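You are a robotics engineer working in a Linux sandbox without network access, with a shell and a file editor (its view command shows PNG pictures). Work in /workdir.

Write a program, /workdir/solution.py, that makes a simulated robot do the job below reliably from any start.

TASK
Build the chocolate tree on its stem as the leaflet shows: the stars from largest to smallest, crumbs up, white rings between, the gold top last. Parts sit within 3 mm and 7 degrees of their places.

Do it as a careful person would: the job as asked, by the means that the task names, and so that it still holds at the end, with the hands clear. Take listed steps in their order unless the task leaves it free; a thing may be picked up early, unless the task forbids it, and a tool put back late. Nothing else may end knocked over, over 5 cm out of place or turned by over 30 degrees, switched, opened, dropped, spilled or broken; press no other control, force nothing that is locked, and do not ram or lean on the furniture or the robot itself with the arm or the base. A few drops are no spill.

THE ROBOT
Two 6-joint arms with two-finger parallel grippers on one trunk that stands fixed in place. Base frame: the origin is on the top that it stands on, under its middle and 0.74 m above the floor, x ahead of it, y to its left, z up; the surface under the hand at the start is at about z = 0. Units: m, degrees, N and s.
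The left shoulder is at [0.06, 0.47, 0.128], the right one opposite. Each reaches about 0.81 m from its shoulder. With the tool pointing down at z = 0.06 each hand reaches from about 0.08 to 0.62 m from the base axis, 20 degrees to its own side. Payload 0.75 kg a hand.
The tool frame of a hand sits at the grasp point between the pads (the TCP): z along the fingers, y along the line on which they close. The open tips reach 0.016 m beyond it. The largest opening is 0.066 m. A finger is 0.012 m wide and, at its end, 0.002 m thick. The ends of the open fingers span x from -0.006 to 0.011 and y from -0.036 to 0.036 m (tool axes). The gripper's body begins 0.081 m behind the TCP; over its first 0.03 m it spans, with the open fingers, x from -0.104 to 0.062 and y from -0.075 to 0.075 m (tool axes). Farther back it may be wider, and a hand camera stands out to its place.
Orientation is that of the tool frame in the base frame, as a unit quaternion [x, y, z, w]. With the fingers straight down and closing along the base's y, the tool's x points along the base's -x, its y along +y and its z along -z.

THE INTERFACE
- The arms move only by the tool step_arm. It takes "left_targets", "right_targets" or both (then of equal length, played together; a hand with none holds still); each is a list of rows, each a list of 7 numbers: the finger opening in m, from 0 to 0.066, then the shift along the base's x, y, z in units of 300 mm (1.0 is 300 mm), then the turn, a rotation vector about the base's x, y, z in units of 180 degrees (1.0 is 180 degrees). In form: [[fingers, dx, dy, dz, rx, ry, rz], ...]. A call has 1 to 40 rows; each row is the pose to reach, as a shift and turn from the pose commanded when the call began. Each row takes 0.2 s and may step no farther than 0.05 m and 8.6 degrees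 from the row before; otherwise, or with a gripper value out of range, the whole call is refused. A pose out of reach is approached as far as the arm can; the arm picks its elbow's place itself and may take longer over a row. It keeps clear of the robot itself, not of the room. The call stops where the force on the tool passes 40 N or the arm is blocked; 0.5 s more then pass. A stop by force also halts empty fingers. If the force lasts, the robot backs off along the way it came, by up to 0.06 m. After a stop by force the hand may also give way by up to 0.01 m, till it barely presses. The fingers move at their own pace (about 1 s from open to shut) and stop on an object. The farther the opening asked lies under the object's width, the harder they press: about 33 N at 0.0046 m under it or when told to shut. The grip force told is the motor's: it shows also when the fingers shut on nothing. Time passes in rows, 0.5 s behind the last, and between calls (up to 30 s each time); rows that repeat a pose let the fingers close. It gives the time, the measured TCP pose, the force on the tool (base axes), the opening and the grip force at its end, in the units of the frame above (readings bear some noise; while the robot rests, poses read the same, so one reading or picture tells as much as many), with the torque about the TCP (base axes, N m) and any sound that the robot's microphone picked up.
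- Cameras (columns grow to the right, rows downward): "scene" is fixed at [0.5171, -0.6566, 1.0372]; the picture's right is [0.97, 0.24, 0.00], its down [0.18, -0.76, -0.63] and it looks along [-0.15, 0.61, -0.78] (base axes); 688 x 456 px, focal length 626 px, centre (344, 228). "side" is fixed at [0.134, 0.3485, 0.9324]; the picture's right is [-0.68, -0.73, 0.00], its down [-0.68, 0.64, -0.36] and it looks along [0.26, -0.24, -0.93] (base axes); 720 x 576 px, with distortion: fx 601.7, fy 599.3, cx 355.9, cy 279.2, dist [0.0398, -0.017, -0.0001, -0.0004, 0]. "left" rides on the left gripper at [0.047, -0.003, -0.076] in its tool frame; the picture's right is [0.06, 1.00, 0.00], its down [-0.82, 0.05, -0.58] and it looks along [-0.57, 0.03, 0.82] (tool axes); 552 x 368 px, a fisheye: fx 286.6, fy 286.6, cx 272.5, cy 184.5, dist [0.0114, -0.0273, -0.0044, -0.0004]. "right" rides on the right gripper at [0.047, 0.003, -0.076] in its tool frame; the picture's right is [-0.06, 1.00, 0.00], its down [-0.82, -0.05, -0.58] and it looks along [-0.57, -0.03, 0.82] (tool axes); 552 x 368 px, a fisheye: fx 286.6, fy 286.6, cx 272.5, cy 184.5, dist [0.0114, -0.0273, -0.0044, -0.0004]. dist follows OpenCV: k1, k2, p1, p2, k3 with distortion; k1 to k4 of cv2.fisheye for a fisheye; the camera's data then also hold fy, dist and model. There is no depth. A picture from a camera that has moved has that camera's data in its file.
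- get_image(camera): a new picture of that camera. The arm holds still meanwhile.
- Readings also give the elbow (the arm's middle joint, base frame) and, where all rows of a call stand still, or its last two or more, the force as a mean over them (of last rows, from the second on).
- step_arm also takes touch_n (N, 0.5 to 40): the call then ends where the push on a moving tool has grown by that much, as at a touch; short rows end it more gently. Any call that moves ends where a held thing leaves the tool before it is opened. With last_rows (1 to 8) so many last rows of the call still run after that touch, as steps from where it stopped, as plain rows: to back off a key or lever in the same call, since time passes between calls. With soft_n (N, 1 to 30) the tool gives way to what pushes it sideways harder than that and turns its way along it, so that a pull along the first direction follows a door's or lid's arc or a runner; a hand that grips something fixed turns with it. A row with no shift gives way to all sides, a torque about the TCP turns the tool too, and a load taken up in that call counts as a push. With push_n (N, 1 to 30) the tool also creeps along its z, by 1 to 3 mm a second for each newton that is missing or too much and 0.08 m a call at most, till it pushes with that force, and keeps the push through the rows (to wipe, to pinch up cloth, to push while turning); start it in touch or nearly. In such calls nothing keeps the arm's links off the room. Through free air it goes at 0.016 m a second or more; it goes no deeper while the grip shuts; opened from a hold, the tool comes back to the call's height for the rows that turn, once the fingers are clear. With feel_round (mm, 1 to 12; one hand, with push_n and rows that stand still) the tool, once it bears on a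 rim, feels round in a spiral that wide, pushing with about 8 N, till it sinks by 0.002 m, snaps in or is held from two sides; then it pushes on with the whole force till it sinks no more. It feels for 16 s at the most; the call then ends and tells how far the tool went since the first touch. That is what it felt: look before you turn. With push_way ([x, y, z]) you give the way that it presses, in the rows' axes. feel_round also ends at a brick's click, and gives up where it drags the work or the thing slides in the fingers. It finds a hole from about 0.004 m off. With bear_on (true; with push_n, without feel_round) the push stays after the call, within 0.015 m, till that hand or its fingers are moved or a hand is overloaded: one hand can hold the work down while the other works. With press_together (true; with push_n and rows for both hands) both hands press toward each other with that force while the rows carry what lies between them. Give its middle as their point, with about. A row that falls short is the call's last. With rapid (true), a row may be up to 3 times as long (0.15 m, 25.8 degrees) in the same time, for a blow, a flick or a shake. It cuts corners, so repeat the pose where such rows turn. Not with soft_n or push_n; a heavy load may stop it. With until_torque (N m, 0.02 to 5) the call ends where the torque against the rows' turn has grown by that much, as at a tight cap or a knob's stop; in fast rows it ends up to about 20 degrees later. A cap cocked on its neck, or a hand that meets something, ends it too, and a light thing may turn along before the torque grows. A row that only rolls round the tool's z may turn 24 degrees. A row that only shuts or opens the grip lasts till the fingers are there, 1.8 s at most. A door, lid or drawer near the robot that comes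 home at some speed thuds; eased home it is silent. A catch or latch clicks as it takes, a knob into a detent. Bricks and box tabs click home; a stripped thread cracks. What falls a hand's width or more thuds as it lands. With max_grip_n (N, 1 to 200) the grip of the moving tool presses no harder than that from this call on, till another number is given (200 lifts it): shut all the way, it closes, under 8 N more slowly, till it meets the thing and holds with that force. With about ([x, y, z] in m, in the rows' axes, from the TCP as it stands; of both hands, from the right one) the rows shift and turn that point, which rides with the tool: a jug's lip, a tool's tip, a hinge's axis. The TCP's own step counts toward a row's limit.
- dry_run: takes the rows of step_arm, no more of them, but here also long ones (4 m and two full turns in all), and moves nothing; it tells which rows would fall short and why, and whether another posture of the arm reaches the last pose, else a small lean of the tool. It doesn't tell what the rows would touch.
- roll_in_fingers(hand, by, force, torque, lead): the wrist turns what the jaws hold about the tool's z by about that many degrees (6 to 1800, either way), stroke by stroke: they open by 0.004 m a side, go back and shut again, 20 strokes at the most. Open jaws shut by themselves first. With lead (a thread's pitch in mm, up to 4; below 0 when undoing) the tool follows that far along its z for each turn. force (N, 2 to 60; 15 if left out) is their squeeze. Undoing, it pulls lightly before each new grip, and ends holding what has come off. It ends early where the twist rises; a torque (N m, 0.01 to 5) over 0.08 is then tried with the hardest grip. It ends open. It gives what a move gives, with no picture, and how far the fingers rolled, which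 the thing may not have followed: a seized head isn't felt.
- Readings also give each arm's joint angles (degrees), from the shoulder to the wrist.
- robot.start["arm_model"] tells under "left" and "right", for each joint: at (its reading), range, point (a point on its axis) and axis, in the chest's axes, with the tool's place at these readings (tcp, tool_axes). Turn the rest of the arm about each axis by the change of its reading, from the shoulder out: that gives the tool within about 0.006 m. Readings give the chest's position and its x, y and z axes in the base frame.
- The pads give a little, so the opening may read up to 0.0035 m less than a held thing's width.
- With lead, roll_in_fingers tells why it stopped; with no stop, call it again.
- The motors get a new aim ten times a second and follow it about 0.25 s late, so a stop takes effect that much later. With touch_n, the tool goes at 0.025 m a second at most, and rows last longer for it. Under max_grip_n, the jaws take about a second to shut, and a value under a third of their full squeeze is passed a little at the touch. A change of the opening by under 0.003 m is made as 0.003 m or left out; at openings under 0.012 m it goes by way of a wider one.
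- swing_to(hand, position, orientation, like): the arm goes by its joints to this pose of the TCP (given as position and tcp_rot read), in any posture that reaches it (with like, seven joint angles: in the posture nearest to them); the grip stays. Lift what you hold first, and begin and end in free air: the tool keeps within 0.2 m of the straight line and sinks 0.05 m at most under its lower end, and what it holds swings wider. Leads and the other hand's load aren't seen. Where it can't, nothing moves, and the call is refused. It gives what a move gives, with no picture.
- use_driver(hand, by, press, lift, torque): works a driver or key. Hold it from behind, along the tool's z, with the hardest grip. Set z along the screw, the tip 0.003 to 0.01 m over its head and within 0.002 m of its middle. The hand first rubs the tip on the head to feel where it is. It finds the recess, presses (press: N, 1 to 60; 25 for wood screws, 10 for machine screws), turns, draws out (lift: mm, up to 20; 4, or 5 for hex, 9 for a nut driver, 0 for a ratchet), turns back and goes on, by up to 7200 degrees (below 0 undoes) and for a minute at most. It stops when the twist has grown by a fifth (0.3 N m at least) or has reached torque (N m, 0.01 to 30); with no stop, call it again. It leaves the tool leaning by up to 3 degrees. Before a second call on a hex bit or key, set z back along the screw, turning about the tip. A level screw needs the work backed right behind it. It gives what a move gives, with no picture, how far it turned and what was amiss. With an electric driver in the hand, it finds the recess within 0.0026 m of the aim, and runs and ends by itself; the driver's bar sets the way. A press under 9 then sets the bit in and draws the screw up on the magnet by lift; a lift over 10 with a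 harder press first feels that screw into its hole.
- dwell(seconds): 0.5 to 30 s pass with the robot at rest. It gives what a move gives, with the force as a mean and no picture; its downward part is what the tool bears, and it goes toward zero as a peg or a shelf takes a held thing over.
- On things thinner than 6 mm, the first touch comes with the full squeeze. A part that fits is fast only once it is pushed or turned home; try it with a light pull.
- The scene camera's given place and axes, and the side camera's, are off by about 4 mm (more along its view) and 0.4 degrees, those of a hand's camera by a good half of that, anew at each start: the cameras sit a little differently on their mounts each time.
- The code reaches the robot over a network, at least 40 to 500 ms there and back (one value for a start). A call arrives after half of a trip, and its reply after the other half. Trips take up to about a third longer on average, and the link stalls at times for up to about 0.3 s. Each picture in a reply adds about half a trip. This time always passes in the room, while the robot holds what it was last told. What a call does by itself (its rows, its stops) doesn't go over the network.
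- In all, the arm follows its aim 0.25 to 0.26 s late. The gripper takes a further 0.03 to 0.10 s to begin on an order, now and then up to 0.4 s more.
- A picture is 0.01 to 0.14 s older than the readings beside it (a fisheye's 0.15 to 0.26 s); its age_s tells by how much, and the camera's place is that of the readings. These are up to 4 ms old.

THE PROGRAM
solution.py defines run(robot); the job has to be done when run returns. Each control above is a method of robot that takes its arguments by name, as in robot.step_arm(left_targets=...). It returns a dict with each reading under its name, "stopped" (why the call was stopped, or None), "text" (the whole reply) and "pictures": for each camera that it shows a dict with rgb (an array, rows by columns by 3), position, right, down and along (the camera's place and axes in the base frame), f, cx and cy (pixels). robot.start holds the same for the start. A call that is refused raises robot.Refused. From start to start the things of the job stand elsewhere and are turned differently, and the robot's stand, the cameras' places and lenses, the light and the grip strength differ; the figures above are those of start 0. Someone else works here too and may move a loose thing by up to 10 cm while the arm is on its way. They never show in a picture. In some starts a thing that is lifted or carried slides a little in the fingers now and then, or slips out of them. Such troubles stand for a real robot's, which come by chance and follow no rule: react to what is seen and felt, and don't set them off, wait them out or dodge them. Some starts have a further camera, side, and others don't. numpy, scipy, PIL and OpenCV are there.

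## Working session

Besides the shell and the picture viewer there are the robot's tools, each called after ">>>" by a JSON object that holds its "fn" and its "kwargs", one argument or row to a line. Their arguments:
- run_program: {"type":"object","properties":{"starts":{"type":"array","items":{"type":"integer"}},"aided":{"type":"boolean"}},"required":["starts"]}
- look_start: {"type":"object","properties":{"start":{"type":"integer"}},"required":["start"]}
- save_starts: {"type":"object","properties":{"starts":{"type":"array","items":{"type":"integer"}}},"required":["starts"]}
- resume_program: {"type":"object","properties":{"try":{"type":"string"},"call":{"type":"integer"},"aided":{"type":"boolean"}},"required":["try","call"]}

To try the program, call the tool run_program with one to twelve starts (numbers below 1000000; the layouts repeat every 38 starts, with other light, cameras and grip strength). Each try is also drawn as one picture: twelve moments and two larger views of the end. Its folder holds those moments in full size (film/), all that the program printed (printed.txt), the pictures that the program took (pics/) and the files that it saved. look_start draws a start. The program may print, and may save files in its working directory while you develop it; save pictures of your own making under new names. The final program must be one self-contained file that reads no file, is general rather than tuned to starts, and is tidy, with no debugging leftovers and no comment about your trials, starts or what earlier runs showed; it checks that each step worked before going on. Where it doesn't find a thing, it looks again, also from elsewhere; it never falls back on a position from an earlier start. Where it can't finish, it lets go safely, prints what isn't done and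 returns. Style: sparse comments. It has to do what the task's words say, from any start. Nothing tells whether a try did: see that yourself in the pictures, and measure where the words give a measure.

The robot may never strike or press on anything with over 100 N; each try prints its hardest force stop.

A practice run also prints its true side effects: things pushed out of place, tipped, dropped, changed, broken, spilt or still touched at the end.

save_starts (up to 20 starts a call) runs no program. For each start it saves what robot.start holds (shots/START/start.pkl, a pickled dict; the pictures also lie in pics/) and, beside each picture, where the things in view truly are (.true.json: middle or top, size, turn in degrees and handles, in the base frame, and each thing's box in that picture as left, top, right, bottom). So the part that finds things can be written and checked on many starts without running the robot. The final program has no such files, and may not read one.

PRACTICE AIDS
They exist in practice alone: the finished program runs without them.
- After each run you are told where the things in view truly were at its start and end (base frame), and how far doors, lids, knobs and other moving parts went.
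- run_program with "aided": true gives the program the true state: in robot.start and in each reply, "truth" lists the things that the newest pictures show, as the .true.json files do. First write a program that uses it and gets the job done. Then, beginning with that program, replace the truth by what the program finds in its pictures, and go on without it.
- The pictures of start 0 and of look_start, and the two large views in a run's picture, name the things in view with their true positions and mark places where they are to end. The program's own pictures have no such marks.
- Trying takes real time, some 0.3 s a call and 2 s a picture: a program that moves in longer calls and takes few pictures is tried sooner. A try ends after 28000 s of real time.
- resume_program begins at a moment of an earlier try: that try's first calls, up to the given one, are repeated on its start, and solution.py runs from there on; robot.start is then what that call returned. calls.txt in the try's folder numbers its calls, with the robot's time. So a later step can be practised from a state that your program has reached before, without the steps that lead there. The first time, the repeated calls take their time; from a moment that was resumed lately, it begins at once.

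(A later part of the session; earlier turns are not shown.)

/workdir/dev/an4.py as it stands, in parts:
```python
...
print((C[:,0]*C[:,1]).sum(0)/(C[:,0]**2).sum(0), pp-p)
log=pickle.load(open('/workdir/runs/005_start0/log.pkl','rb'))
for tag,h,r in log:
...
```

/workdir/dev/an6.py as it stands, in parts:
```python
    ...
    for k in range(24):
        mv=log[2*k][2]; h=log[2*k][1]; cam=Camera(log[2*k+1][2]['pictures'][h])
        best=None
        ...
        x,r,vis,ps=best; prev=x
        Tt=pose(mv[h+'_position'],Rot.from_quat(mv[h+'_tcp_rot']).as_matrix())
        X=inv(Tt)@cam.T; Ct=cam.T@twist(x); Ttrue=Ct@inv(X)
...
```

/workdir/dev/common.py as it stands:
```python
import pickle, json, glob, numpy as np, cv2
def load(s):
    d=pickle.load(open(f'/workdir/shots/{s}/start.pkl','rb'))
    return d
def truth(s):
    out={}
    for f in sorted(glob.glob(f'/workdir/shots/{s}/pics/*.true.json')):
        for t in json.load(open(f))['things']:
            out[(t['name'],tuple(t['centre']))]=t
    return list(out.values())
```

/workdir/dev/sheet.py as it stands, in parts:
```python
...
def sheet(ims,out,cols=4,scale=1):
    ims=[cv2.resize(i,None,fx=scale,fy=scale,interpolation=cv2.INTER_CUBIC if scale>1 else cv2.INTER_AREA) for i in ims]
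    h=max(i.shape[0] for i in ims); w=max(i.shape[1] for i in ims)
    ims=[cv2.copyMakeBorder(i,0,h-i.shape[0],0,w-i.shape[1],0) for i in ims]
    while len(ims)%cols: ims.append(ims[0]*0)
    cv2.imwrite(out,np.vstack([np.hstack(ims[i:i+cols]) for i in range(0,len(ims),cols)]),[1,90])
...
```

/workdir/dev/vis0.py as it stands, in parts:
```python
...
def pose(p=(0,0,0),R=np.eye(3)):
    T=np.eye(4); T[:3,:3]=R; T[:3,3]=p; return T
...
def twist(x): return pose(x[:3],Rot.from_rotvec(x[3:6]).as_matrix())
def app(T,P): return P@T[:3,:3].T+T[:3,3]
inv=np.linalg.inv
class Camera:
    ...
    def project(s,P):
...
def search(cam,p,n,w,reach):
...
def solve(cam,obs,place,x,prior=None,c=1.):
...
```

```bash
cd /workdir/dev; cat > an7.py <<'E'
from vis0 import *; from common import *
from scipy.optimize import least_squares
np.set_printoptions(suppress=True,linewidth=200,precision=2)
D=pickle.load(open('an6.pkl','rb')); use=[0,1,3,4,5,6]
def fk(M,q):
    T=np.eye(4); ax=[];pt=[]
    for j,a in zip(use,q):
        ax.append(T[:3,:3]@M['axis'][j]); pt.append(app(T,np.array(M['point'][j]))+[0,0,.128])
        R=Rot.from_rotvec(np.array(M['axis'][j])*np.radians(a-M['at'][j])).as_matrix()
        T=T@pose(M['point'][j]-R@M['point'][j],R)
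    return pose([0,0,.128])@T@pose(M['tcp'],np.array(M['tool_axes']).T),np.array(ax),np.array(pt)
def err(A,B): return np.r_[(A[:3,3]-B[:3,3])*1e3,np.degrees(Rot.from_matrix(A[:3,:3]@B[:3,:3].T).as_rotvec())]
if __name__=='__main__':
  print(load(0)['arm_model']['left'])
  for s in (3,15,37):
    for h,ks in (('left',range(12)),('right',range(12,24))):
        M=load(s)['arm_model'][h]; rows=[D[s,k] for k in ks]
        Q=np.array([np.array(r[1])[use] for r in rows]); sg=np.sign(np.diff(np.vstack([np.array(M['at'])[use],Q]),axis=0))
        def res(x,mode):
            out=[]
            for q,g,(h_,_,Tt,C,Ct,_) in zip(Q,sg,rows):
                T0,ax,pt=fk(M,q); 
                dq=x[:6].copy()
                if mode>=1:
                    arm=np.cross(T0[:3,3]-pt,[0,0,-1.]); dq+=x[12:18]*(arm*ax).sum(1)
                if mode>=2: dq+=x[18:24]*g
                T1=fk(M,q+dq)[0]; X=inv(Tt)@C
                pred=T1@inv(T0)@C@twist(x[6:12]*np.array([1e-3]*3+[np.pi/180]*3))@inv(X)
                out.append(err(pred,Ct@inv(X)))
            return np.array(out)
        for mode in (0,1,2):
            f=lambda x:np.r_[(res(x,mode)/[1,1,1,.3,.3,.3]).ravel(),x/([3]*6+[2]*3+[.3]*3+[3]*6+[.3]*6)]
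            x=least_squares(f,np.zeros(24)).x
            print(s,h,mode,'rms',res(x,mode).std(0),'off',x[:6],'cam',x[6:12],x[12:18] if mode else '',x[18:] if mode>1 else '')
E
time python3 an7.py
```

```text
{'at': [41.36, 9.95, 0.0, 79.75, -0.01, 91.3, 41.12], 'range': [[-175.0, 175.0], [-104.0, 70.0], [0.0, 0.0], [2.0, 178.0], [-175.0, 175.0], [-105.0, 126.0], [-175.0, 175.0]], 'point': [[0.06, 0.47, -0.048], [0.06, 0.47, 0.0], [0.06, 0.47, 0.0], [0.1429, 0.397, 0.2852], [0.293, 0.2648, 0.2863], [0.3681, 0.1988, 0.2868], [0.3668, 0.2, 0.1821]], 'axis': [[0.0, 0.0, -1.0], [0.6608, 0.7506, 0.0], [0.0, 0.0, 0.0], [0.6608, 0.7506, 0.0], [-0.7506, 0.6608, -0.0053], [0.6608, 0.7506, 0.0002], [0.0129, -0.0116, 0.9999]], 'slides': [False, False, False, False, False, False, False], 'tcp': [0.3656, 0.2011, 0.0871], 'tool_axes': [[-0.9999, 0.0033, 0.0121], [0.0034, 0.9999, 0.0116], [-0.0121, 0.0116, -0.9999]]}
3 left 0 rms [1.98 2.19 2.48 0.21 0.35 0.43] off [ 1.21  0.86  0.01 -5.22  1.47 -2.29] cam [ 4.72  2.33 -3.66 -0.14 -0.18 -0.21]  
3 left 1 rms [1.95 1.98 2.17 0.28 0.33 0.43] off [ 1.22  2.2  -0.99 -5.22  1.62 -2.29] cam [ 5.06  2.06 -4.17 -0.27 -0.22 -0.24] [-0.   -2.83  2.7   0.64 -2.6  -0.  ] 
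3 left 2 rms [1.77 1.62 0.95 0.39 0.32 0.28] off [ 1.27  2.16 -0.11 -5.45  1.74 -2.25] cam [ 4.42  1.35 -3.75 -0.27 -0.4  -0.35] [-0.   -2.9  -0.53  0.12 -0.88 -0.  ] [-0.11 -0.21 -0.4  -0.12 -0.33 -0.37]
3 right 0 rms [1.68 1.89 2.65 0.2  0.39 0.24] off [ 1.53  0.61  0.15 -1.1  -2.63  0.76] cam [ 2.91  0.81 -4.39 -0.52 -0.18 -0.18]  
3 right 1 rms [1.67 1.87 2.67 0.17 0.4  0.24] off [ 1.54  0.7  -0.11 -1.11 -2.62  0.78] cam [ 2.83  0.64 -4.3  -0.5  -0.18 -0.18] [ 0.   -0.24  0.66 -1.78  0.87 -0.  ] 
3 right 2 rms [1.67 1.76 1.43 0.19 0.37 0.21] off [ 1.53  0.52  0.97 -1.32 -2.49  0.84] cam [ 3.74  0.31 -3.79 -0.57 -0.01 -0.08] [-0.   -0.08 -2.9  -1.47  2.1  -0.  ] [-0.04 -0.25 -0.42 -0.16 -0.31 -0.17]
15 left 0 rms [1.5  1.17 1.9  0.13 0.19 0.33] off [-1.15 -0.01 -0.37  2.    2.24 -5.52] cam [ 6.22  1.06 -5.96 -0.2  -0.11 -0.16]  
15 left 1 rms [1.4  1.05 1.62 0.19 0.14 0.34] off [-1.14  0.58 -1.75  1.98  2.32 -5.51] cam [ 6.22  0.91 -5.95 -0.24 -0.12 -0.17] [ 0.   -1.43  4.23  0.09 -1.69 -0.  ] 
15 left 2 rms [1.34 0.84 1.25 0.2  0.14 0.24] off [-1.18  0.7  -1.16  1.83  2.29 -5.45] cam [ 5.7   0.57 -5.83 -0.25 -0.25 -0.25] [-0.   -1.79  2.28  0.57 -0.72 -0.  ] [ 0.03 -0.09 -0.22 -0.03 -0.17 -0.23]
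15 right 0 rms [2.35 3.28 3.78 0.6  0.37 0.78] off [-0.44  0.71 -0.27 -0.18  2.5  -1.8 ] cam [-2.31  1.54  1.37 -0.49  0.11  0.11]  
15 right 1 rms [2.37 3.14 3.71 0.6  0.37 0.77] off [-0.46  1.57  0.6  -0.17  2.51 -1.82] cam [-2.36  1.22  0.46 -0.55  0.13  0.12] [ 0.   -1.57 -3.24 -3.63  0.86 -0.  ] 
15 right 2 rms [2.08 2.25 2.79 0.5  0.27 0.69] off [-0.26  2.3   1.9  -0.6   2.51 -1.67] cam [-2.21  0.33  0.04 -0.48  0.4   0.31] [ 0.   -3.1  -7.5  -2.11 -0.86 -0.  ] [-0.19 -0.09 -0.56 -0.09 -0.41 -0.59]
37 left 0 rms [0.9  0.82 2.22 0.22 0.31 0.19] off [-0.54  0.78 -0.35 -1.57  2.94  0.14] cam [ 3.88  4.21 -4.35 -0.05 -0.11 -0.18]  
37 left 1 rms [0.85 0.9  1.88 0.24 0.28 0.19] off [-0.53  1.43 -1.59 -1.59  2.99  0.16] cam [ 3.99  4.13 -4.5  -0.07 -0.13 -0.19] [ 0.   -1.57  3.85 -1.14 -2.51 -0.  ] 
37 left 2 rms [0.88 1.04 1.46 0.25 0.28 0.2 ] off [-0.53  1.69 -1.21 -1.74  2.87  0.17] cam [ 3.63  3.69 -4.71  0.05 -0.22 -0.24] [ 0.   -2.28  2.49 -1.17 -2.12 -0.  ] [-0.04 -0.02 -0.18  0.06 -0.16 -0.11]
37 right 0 rms [1.59 0.87 0.67 0.12 0.33 0.15] off [ 1.4   0.26 -0.34 -0.42 -3.14  3.97] cam [ 1.28  0.05 -7.16 -0.23  0.01  0.02]  
37 right 1 rms [1.54 0.93 0.53 0.11 0.35 0.15] off [ 1.4  -0.03 -0.04 -0.42 -3.18  3.98] cam [ 1.32 -0.07 -6.98 -0.18 -0.    0.01] [ 0.    0.57 -0.93 -1.97  1.68  0.  ] 
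37 right 2 rms [1.48 0.78 0.4  0.12 0.33 0.17] off [ 1.43  0.13  0.1  -0.48 -3.16  3.99] cam [ 1.46 -0.18 -7.18 -0.19  0.06  0.06] [ 0.    0.25 -1.51 -1.87  1.72  0.  ] [-0.06 -0.02 -0.09 -0.08 -0.03 -0.  ]
real	0m11.479s
user	0m11.590s
sys	0m0.060s
```

```bash
cd /workdir/dev; python3 - <<'E'
from common import *; from sheet import sheet
ims=[]
for s in range(0,38,2):
    d=load(s); h='left' if s%4==0 else 'right'; p=d['pictures'][h]
    im=p['rgb'][:,:,::-1].copy(); cv2.putText(im,f'{s}{h[0]}',(5,360),0,1,(0,255,255),2); ims.append(im)
sheet(ims,'v.jpg',4,.85)
for s in range(0,38,3):
    d=load(s)
    for h in ('left','right'):
        p=d['pictures'][h]
        from scipy.spatial.transform import Rotation as Rot
        R=Rot.from_quat(d[h+'_tcp_rot']).as_matrix()
        print(s,h[0],np.round(R.T@(np.array(p['position'])-d[h+'_position'])*1e3,1),np.round(R.T@p['along'],3),np.round(R.T@p['right'],3),p['f'],p['cx'],p['cy'],p['rgb'].shape)
E
```

```text
0 l [ 47.1  -3.9 -75.3] [-0.574  0.035  0.818] [0.061 0.998 0.001] 286.6 272.5 184.5 (368, 552, 3)
0 r [ 47.3   2.4 -75.2] [-0.574 -0.034  0.818] [-0.059  0.998  0.   ] 286.6 272.5 184.5 (368, 552, 3)
3 l [ 47.9  -3.2 -75. ] [-0.573  0.035  0.819] [0.062 0.998 0.001] 286.6 272.5 184.5 (368, 552, 3)
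3 r [ 47.4   3.5 -75. ] [-0.574 -0.035  0.818] [-0.059  0.998  0.001] 286.6 272.5 184.5 (368, 552, 3)
6 l [ 46.8  -4.1 -75.2] [-0.574  0.034  0.818] [ 0.058  0.998 -0.001] 286.6 272.5 184.5 (368, 552, 3)
6 r [ 47.5   2.5 -75.2] [-0.573 -0.035  0.819] [-0.061  0.998 -0.   ] 286.6 272.5 184.5 (368, 552, 3)
9 l [ 46.2  -3.7 -75.1] [-0.573  0.035  0.819] [0.061 0.998 0.   ] 286.6 272.5 184.5 (368, 552, 3)
9 r [ 47.4   2.2 -75. ] [-0.572 -0.035  0.819] [-0.062  0.998 -0.001] 286.6 272.5 184.5 (368, 552, 3)
12 l [ 48.1  -3.5 -75. ] [-0.574  0.034  0.818] [0.06  0.998 0.   ] 286.6 272.5 184.5 (368, 552, 3)
12 r [ 47.5   3.2 -74.8] [-0.574 -0.035  0.818] [-0.061  0.998  0.   ] 286.6 272.5 184.5 (368, 552, 3)
15 l [ 48.2  -2.5 -75. ] [-0.575  0.035  0.818] [0.062 0.998 0.001] 286.6 272.5 184.5 (368, 552, 3)
15 r [ 47.2   3.5 -75.2] [-0.575 -0.036  0.817] [-0.06   0.998  0.002] 286.6 272.5 184.5 (368, 552, 3)
18 l [ 47.9  -2.9 -75. ] [-0.572  0.033  0.819] [0.061 0.998 0.002] 286.6 272.5 184.5 (368, 552, 3)
18 r [ 47.2   3.3 -75.3] [-0.574 -0.035  0.818] [-0.058  0.998  0.002] 286.6 272.5 184.5 (368, 552, 3)
21 l [ 47.3  -4.  -75.3] [-0.572  0.037  0.819] [ 0.061  0.998 -0.002] 286.6 272.5 184.5 (368, 552, 3)
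21 r [ 47.8   2.4 -75.2] [-0.572 -0.034  0.819] [-0.061  0.998 -0.001] 286.6 272.5 184.5 (368, 552, 3)
24 l [ 47.5  -3.7 -75.2] [-0.574  0.034  0.818] [0.059 0.998 0.001] 286.6 272.5 184.5 (368, 552, 3)
24 r [ 47.9   2.7 -74.8] [-0.574 -0.035  0.818] [-0.06   0.998  0.001] 286.6 272.5 184.5 (368, 552, 3)
27 l [ 48.   -3.3 -74.9] [-0.572  0.035  0.819] [ 0.06   0.998 -0.   ] 286.6 272.5 184.5 (368, 552, 3)
27 r [ 48.5   3.1 -74.2] [-0.572 -0.034  0.82 ] [-0.06   0.998 -0.   ] 286.6 272.5 184.5 (368, 552, 3)
30 l [ 46.2  -2.1 -74.9] [-0.574  0.035  0.818] [0.06  0.998 0.   ] 286.6 272.5 184.5 (368, 552, 3)
30 r [ 46.1   2.7 -74.9] [-0.574 -0.034  0.818] [-0.06   0.998  0.   ] 286.6 272.5 184.5 (368, 552, 3)
33 l [ 46.4  -2.1 -75.1] [-0.573  0.034  0.819] [0.061 0.998 0.   ] 286.6 272.5 184.5 (368, 552, 3)
33 r [ 46.3   3.2 -74.9] [-0.573 -0.034  0.819] [-0.06   0.998  0.   ] 286.6 272.5 184.5 (368, 552, 3)
36 l [ 46.1  -2.3 -75.4] [-0.574  0.035  0.818] [ 0.059  0.998 -0.001] 286.6 272.5 184.5 (368, 552, 3)
36 r [ 46.6   2.6 -74.9] [-0.574 -0.036  0.818] [-0.062  0.998  0.   ] 286.6 272.5 184.5 (368, 552, 3)
```

View /workdir/dev/v.jpg

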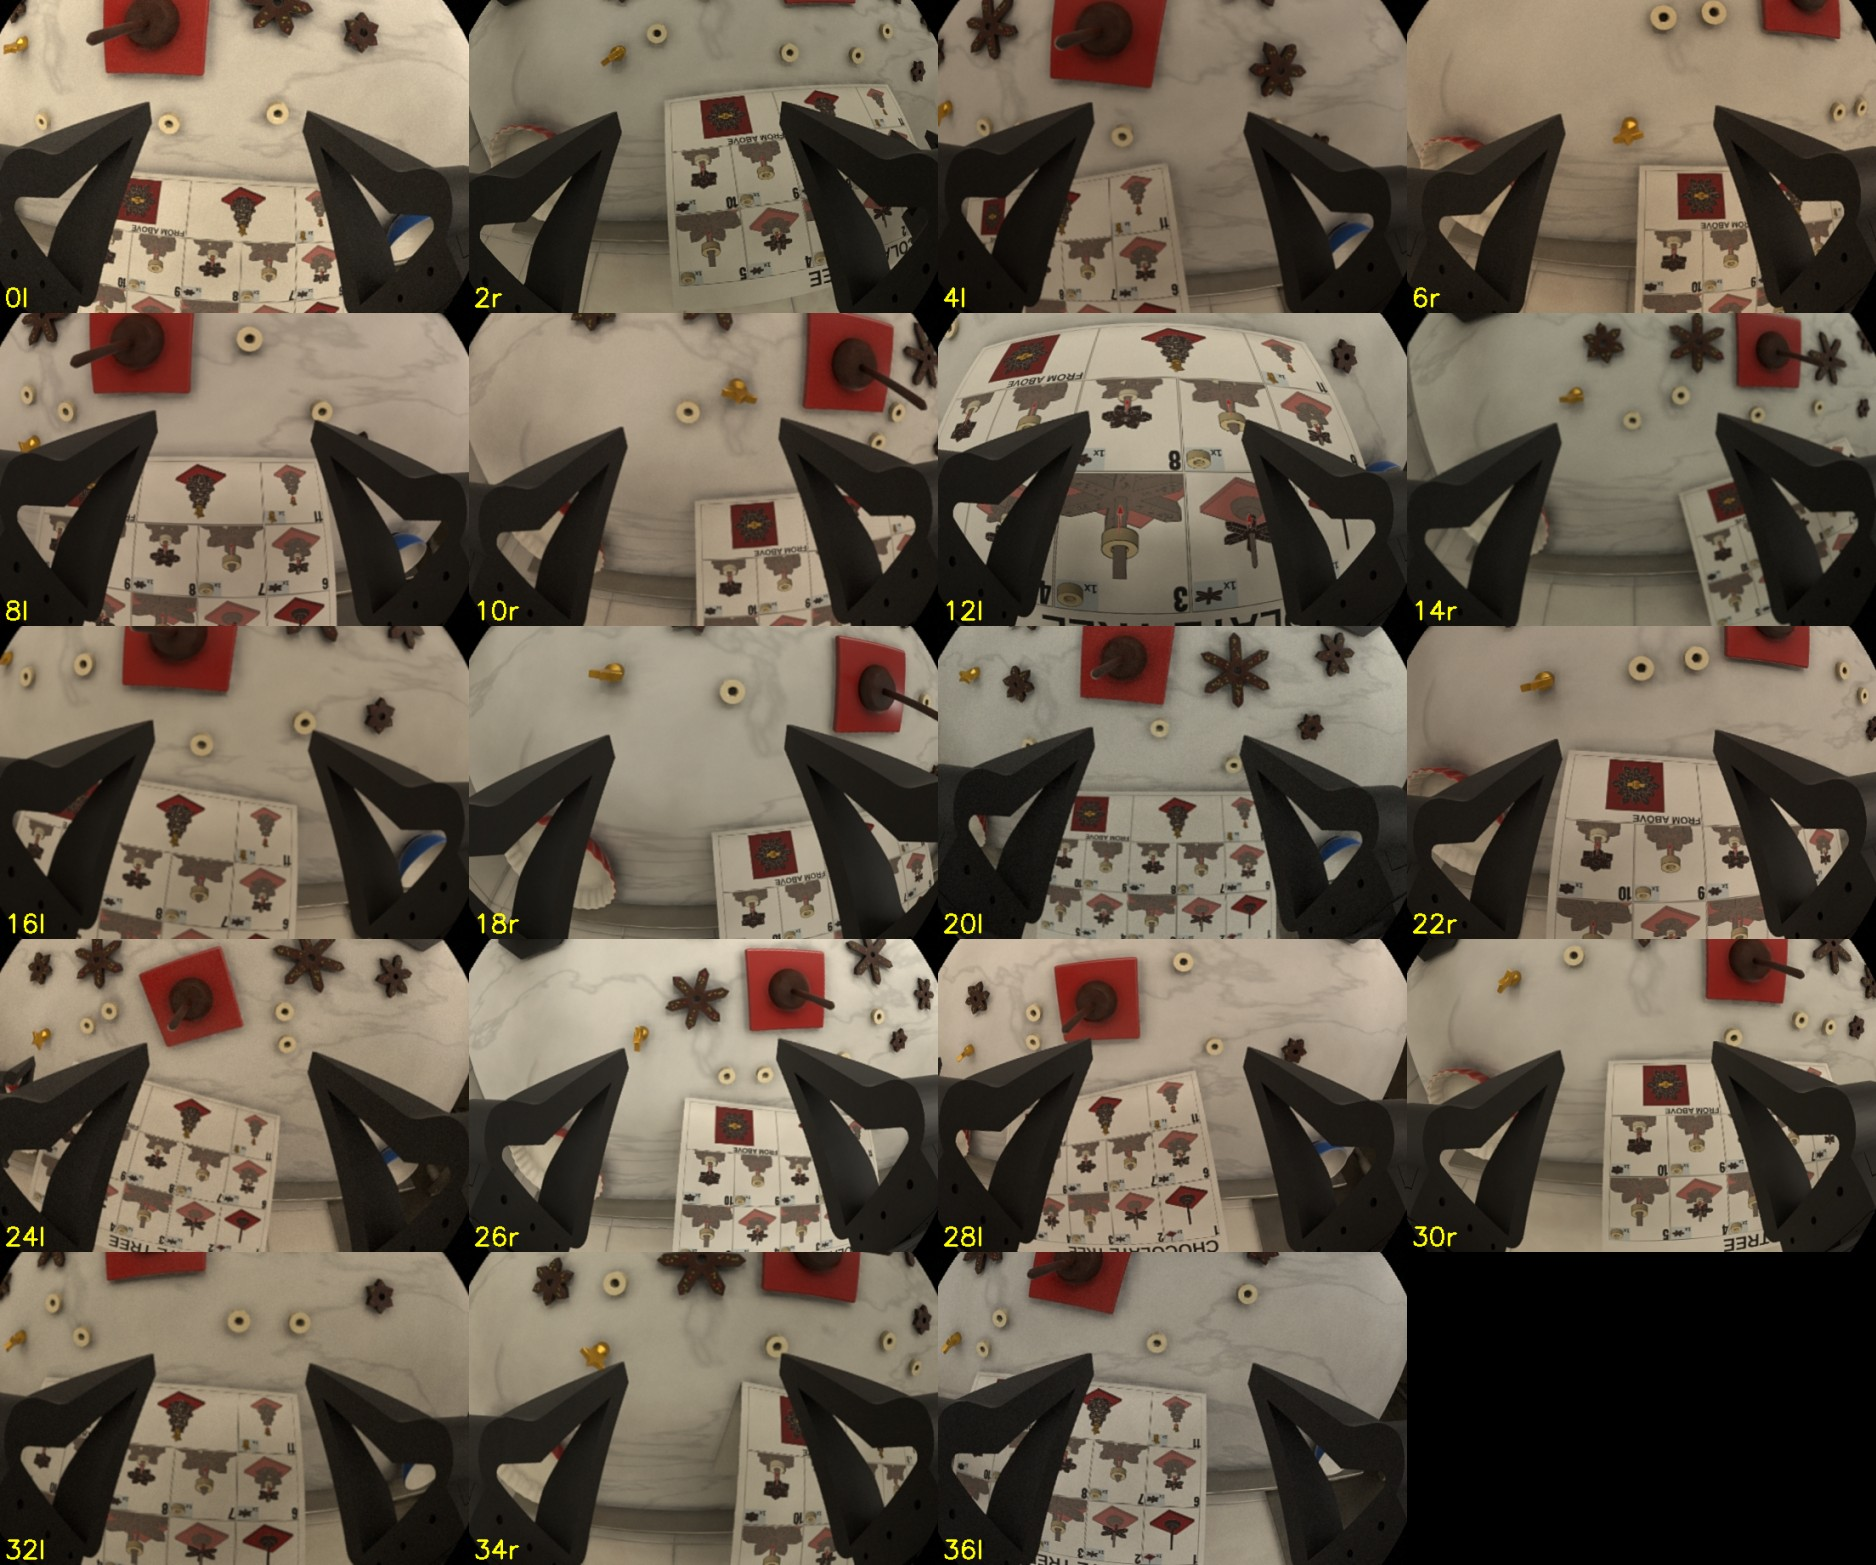

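```bash
cd /workdir/dev; python3 - <<'E'
from common import *; from sheet import sheet
log=pickle.load(open('/workdir/runs/006_start0/log.pkl','rb'))
ims=[]
for i,(tag,h,r) in enumerate(log):
    if 'pictures' in r and r['pictures']:
        print(i,tag,h,log[i-1][2].get(h+'_gripper_width'),end='; ')
        if len(ims)<7: ims.append((255*(r['pictures'][h]['rgb'][90:300,110:440,::-1]/255)**.6).astype(np.uint8))
sheet([ims[i] for i in (0,3,4,6)],'v.jpg',2,2.6)
E
```

```text
1  right 0.0659; 3  right 0.0659; 5  right 0.0659; 7  right 0.0659; 9  right 0.0659; 11  left 0.0659; 13  left 0.05; 15  left 0.04; 17  left 0.0281; 19  left 0.0158; 21  left 0.0101; 23  left 0.0; 
```

View /workdir/dev/v.jpg

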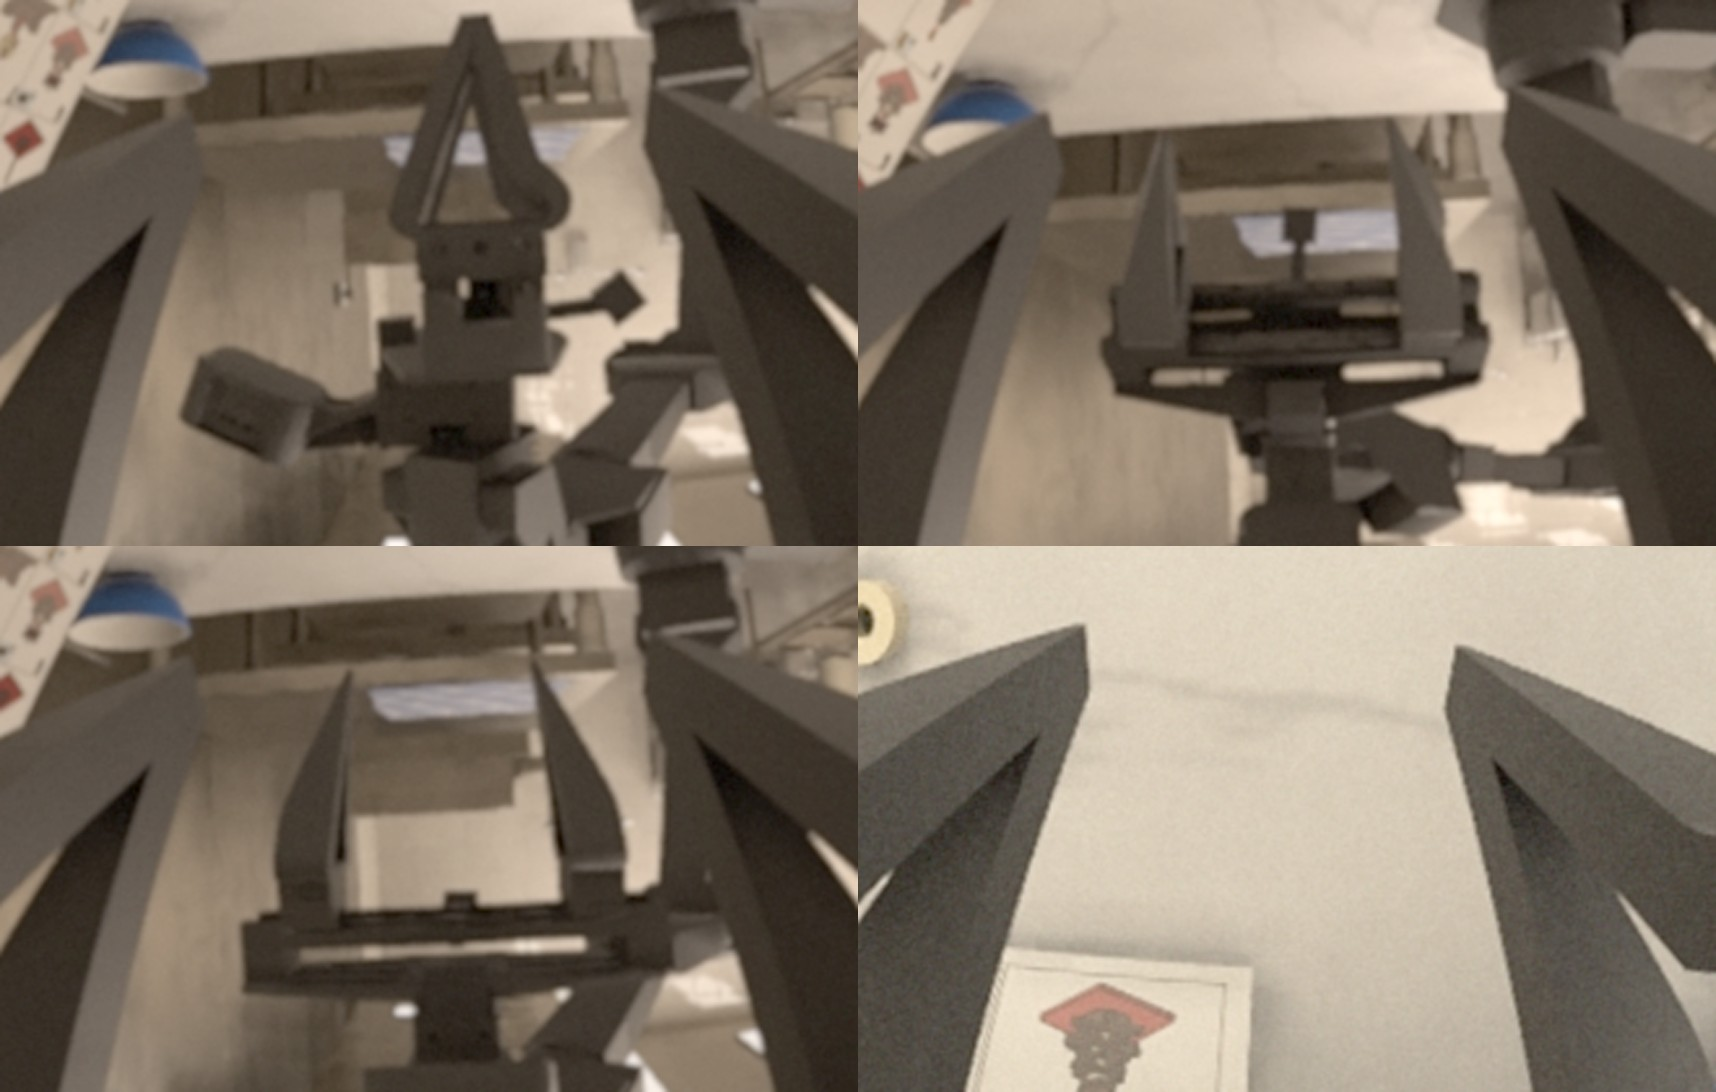

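```bash
cd /workdir/dev; cat > an8.py <<'E'
from vis0 import *; from common import *; from sheet import sheet
np.set_printoptions(suppress=True,linewidth=200,precision=2)
log=pickle.load(open('/workdir/runs/006_start0/log.pkl','rb'))
def toolT(r,h): return pose(r[h+'_position'],Rot.from_quat(r[h+'_tcp_rot']).as_matrix())
V=[]
for i in range(11,22,2):
    cam=Camera(log[i][2]['pictures']['left']); V.append((cam,inv(toolT(log[i-1][2],'left'))@cam.T,log[i-1][2]['left_gripper_width'],0))
for s in range(38):
    d=load(s)
    for k,h in enumerate(('left','right')):
        cam=Camera(d['pictures'][h]); V.append((cam,inv(toolT(d,h))@cam.T,d[h+'_gripper_width'],2*s+k))
# params: xb, xf, ztip, ytip, ytipouter, outer(x,y at z=-.02), front(x,y at -.02), xb2
s0=np.array([6.5,-2.5,16,0,0,20,9,-15,0,16.])
def edges(s,w):
    xb,xf,z,y,yo,ox,oy,fx,fy,z2=s/1000; E=[]
    for sg in (1,-1):
        P=np.array([[ox,oy,-.02],[xb,yo,z],[xb,y,z],[xf,y,z2],[fx,fy,-.02]])+[0,w/2,0]; P[:,1]*=sg
        for a,b,t in ((1,0,np.linspace(.06,.8,24)),(2,3,np.linspace(.2,.8,8)),(3,4,np.linspace(.06,.9,24))):
            E.append((P[a]+t[:,None]*(P[b]-P[a]),np.tile(P[b]-P[a],(len(t),1))*(sg if a!=1 else -sg)))
    return np.vstack([e[0] for e in E]),np.vstack([e[1] for e in E])
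xs=np.zeros((76,6)); s=s0.copy()
for reach in (10,8,6,4,3,3):
    N=len(s)+xs.size; A=np.zeros((N,N)); g=np.zeros(N); rr=[]
    for cam,X,w,ci in V:
        def proj(v): return cam.project(app(inv(X@twist(v[len(s):])),edges(v[:len(s)],w)[0]))
        v=np.r_[s,xs[ci]]; P,D=edges(s,w); p=proj(v); d=cam.project(app(inv(X@twist(xs[ci])),P+D*1e-3))-p; d/=np.linalg.norm(d,axis=1)[:,None]
        n=np.column_stack([-d[:,1],d[:,0]])
        if ci==0 and w>.06 and reach==10: print(p[[0,28,40]],n[[0,28,40]])
        dd,st=search(cam,p,n,np.array([-.4,-.4,-.4]),reach); q=p+n*dd[:,None]
        f=lambda v:((proj(v)-q)*n).sum(1); r=f(v); J=np.column_stack([(f(v+1e-6*e)-r)/1e-6 for e in np.eye(len(v))])
        wt=np.clip(st/12,0,1)/(1+(r/max(.5,reach/4))**2); ix=np.r_[np.arange(len(s)),len(s)+6*ci+np.arange(6)]
        A[np.ix_(ix,ix)]+=J.T@(J*wt[:,None]); g[ix]+=J.T@(wt*r); rr.append(np.median(abs(r)))
    pr=np.r_[np.full(len(s),5.),np.tile([.001]*3+[.003]*3,76)]
    d=-np.linalg.solve(A+np.diag(1/pr**2),g+np.r_[s-s0,xs.ravel()]/pr**2); s=s+d[:len(s)]; xs=xs+d[len(s):].reshape(-1,6)
    print(np.mean(rr),s,np.array(rr[:6]))
k=[1e3]*3+[57.3]*3
for o in (0,1): print((xs[o::2]*k).mean(0),(xs[o::2]*k).std(0))
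given=np.array([v[1][:3,3] for v in V[6:]])*1e3; fit=np.array([(v[1]@twist(xs[v[3]]))[:3,3] for v in V[6:]])*1e3
for o in (0,1): print(given[o::2].mean(0),given[o::2].std(0),fit[o::2].mean(0),fit[o::2].std(0),(fit-given)[o::2].std(0))
print(xs[0]*k)
E
time python3 an8.py
```

```text
[[369.74 136.2 ]
 [363.4  147.31]
 [367.34 185.98]] [[ 0.2  -0.98]
 [-0.97 -0.23]
 [-0.98  0.2 ]]
[[370.76 137.  ]
 [364.4  148.05]
 [368.33 186.61]] [[ 0.2  -0.98]
 [-0.97 -0.24]
 [-0.98  0.2 ]]
4.693393956244997 [  7.48  -2.55  20.07   1.05  -0.55  17.09  22.69 -10.17  -0.07  19.38] [3.53 4.32 4.47 4.86 4.73 5.58]
1.8603655544529156 [  7.65  -2.    18.89   0.56   4.92  15.8   19.65 -10.89   1.36  18.9 ] [1.46 2.4  2.38 2.45 2.75 2.96]
0.5860008784802635 [  8.26  -1.28  17.42   0.06   3.4   16.13  18.12 -13.44   2.98  17.55] [0.47 0.81 0.65 1.23 1.53 1.59]
0.1669034229310385 [  8.45  -1.14  17.08  -0.01   3.07  16.17  17.89 -14.21   3.48  17.2 ] [0.49 0.21 0.24 0.33 0.43 0.27]
0.1286609763302261 [  8.49  -1.1   16.99  -0.02   3.03  16.18  17.86 -14.34   3.57  17.12] [0.49 0.13 0.21 0.16 0.28 0.16]
0.1236199263097135 [  8.51  -1.08  16.95  -0.02   3.    16.19  17.82 -14.34   3.59  17.07] [0.49 0.15 0.18 0.17 0.28 0.13]
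[0.11 0.07 0.18 0.   0.04 0.02] [1.18 1.42 2.18 0.07 0.07 0.17]
[-0.36 -0.04 -0.17 -0.01 -0.03 -0.  ] [1.09 1.4  2.84 0.07 0.07 0.18]
[ 47.11  -2.87 -75.1 ] [0.75 0.77 0.14] [ 46.95  -2.74 -74.99] [1.48 1.03 2.1 ] [1.52 1.18 2.11]
[ 47.04   2.92 -74.93] [0.6  0.49 0.2 ] [ 47.19   2.57 -75.04] [1.7  0.95 2.5 ] [1.89 1.11 2.53]
[ 2.37 -0.33  0.52  0.13  0.16 -0.03]
real	0m2.844s
user	0m2.381s
sys	0m0.352s
```

```bash
cd /workdir/dev; python3 - <<'E'
from common import *; from sheet import sheet
from vis0 import *
d=load(0); print([k for k in d]); print(d['chest position'],d['chest axes'])
log=pickle.load(open('/workdir/runs/005_start0/log.pkl','rb'))
ims=[]
for k in range(len(log)//2):
    mv=log[2*k][2];h=log[2*k+1][1]; p=log[2*k+1][2]['pictures'][h]
    Tt=pose(mv[h+'_position'],Rot.from_quat(mv[h+'_tcp_rot']).as_matrix())
    if k%6==0: print(k,h,np.round((inv(Tt)@Camera(p).T)[:3,3]*1e3,2),p['position'],p['along'],mv[h+'_tcp_rot'])
    im=p['rgb'][:,:,::-1].copy(); cv2.putText(im,f'{k}',(5,360),0,1,(0,255,255),2); ims.append(im)
sheet(ims[21:36],'v.jpg',4,.9)
print(truth(0))
E
```

```text
['stopped', 'text', 'time_s', 'left_position', 'left_tcp_rot', 'left_force', 'left_torque', 'left_gripper_width', 'left_grip_force', 'left_joint angles', 'left_elbow', 'right_position', 'right_tcp_rot', 'right_force', 'right_torque', 'right_gripper_width', 'right_grip_force', 'right_joint angles', 'right_elbow', 'chest position', 'chest axes', 'pictures', 'arm_model']
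[0.0001, -0.0001, 0.1279] [[1.0, -0.0002, 0.0], [0.0002, 1.0, 0.0], [0.0, 0.0, 1.0]]
0 left [ 47.18  -3.68 -75.23] [0.1786 0.1018 0.2806] [ 0.5751  0.0384 -0.8172] [0.003, 1.0, 0.004, 0.0]
6 left [ 45.85  -2.48 -76.06] [0.3298 0.1742 0.3223] [ 0.031  -0.2757 -0.9608] [0.703, 0.692, 0.117, -0.115]
12 left [ 46.67  -1.89 -75.04] [0.3819 0.1522 0.3217] [-0.198  -0.1844 -0.9627] [0.911, 0.376, 0.148, -0.084]
18 left [ 47.69  -3.18 -74.77] [0.2112 0.2208 0.0935] [ 0.7324 -0.677  -0.0727] [0.339, 0.838, -0.168, 0.394]
24 left [ 46.21  -3.69 -75.09] [0.3116 0.3527 0.132 ] [ 0.1033 -0.0227 -0.9944] [0.253, 0.934, 0.065, -0.244]
30 right [ 47.78   3.3  -75.45] [ 0.2745 -0.2668  0.0667] [ 0.3547  0.9009 -0.2499] [-0.547, 0.763, 0.195, 0.284]
[{'name': 'chocolate tree stem', 'centre': [0.334, 0.103, 0.073], 'size': [0.13, 0.13, 0.146], 'yaw': -92.0, 'tilt': 0, 'foot_top_z': [0.0, 0.146], 'box': [335, 249, 437, 354]}, {'name': 'largest chocolate star', 'centre': [0.158, 0.239, 0.006], 'size': [0.116, 0.1, 0.011], 'yaw': -74.0, 'tilt': 0, 'foot_top_z': [0.0, 0.011], 'box': [359, 406, 437, 476]}, {'name': 'white chocolate ring', 'centre': [0.467, 0.12, 0.006], 'size': [0.028, 0.028, 0.012], 'yaw': -78.0, 'tilt': 0, 'foot_top_z': [0.0, 0.012]}, {'name': 'large chocolate star', 'centre': [0.165, 0.055, 0.006], 'size': [0.1, 0.087, 0.011], 'yaw': 155.0, 'tilt': 0, 'foot_top_z': [0.0, 0.011], 'box': [446, 325, 511, 385]}, {'name': 'white chocolate ring', 'centre': [0.488, -0.016, 0.006], 'size': [0.028, 0.028, 0.012], 'yaw': -180.0, 'tilt': 0, 'foot_top_z': [0.0, 0.012], 'box': [362, 187, 377, 204]}, {'name': 'medium chocolate star', 'centre': [0.305, 0.243, 0.006], 'size': [0.084, 0.073, 0.011], 'yaw': -95.0, 'tilt': 0, 'foot_top_z': [0.0, 0.011], 'box': [326, 347, 354, 398]}, {'name': 'white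 chocolate ring', 'centre': [0.442, 0.26, 0.006], 'size': [0.028, 0.028, 0.012], 'yaw': -66.0, 'tilt': 0, 'foot_top_z': [0.0, 0.012], 'box': [255, 307, 274, 326]}, {'name': 'small chocolate star', 'centre': [0.257, -0.141, 0.006], 'size': [0.068, 0.059, 0.011], 'yaw': -74.0, 'tilt': 0, 'foot_top_z': [0.0, 0.011], 'box': [497, 222, 539, 256]}, {'name': 'white chocolate ring', 'centre': [0.467, -0.108, 0.006], 'size': [0.028, 0.028, 0.012], 'yaw': -70.0, 'tilt': 0, 'foot_top_z': [0.0, 0.012], 'box': [407, 163, 424, 180]}, {'name': 'smallest chocolate star', 'centre': [0.32, 0.352, 0.006], 'size': [0.054, 0.047, 0.011], 'yaw': -52.0, 'tilt': 0, 'foot_top_z': [0.0, 0.011], 'box': [252, 394, 276, 430]}, {'name': 'gold tree top', 'centre': [0.33, -0.125, 0.026], 'size': [0.04, 0.022, 0.051], 'yaw': -111.0, 'tilt': 0, 'foot_top_z': [0.0, 0.051], 'box': [471, 201, 494, 223]}, {'name': 'tree leaflet', 'centre': [0.655, 0.187, 0.133], 'size': [0.42, 0.193, 0.265], 'yaw': -90.0, 'tilt': 0, 'foot_top_z': [0.0, 0.265], 'box': [11, 1, 345, 322]}]
```

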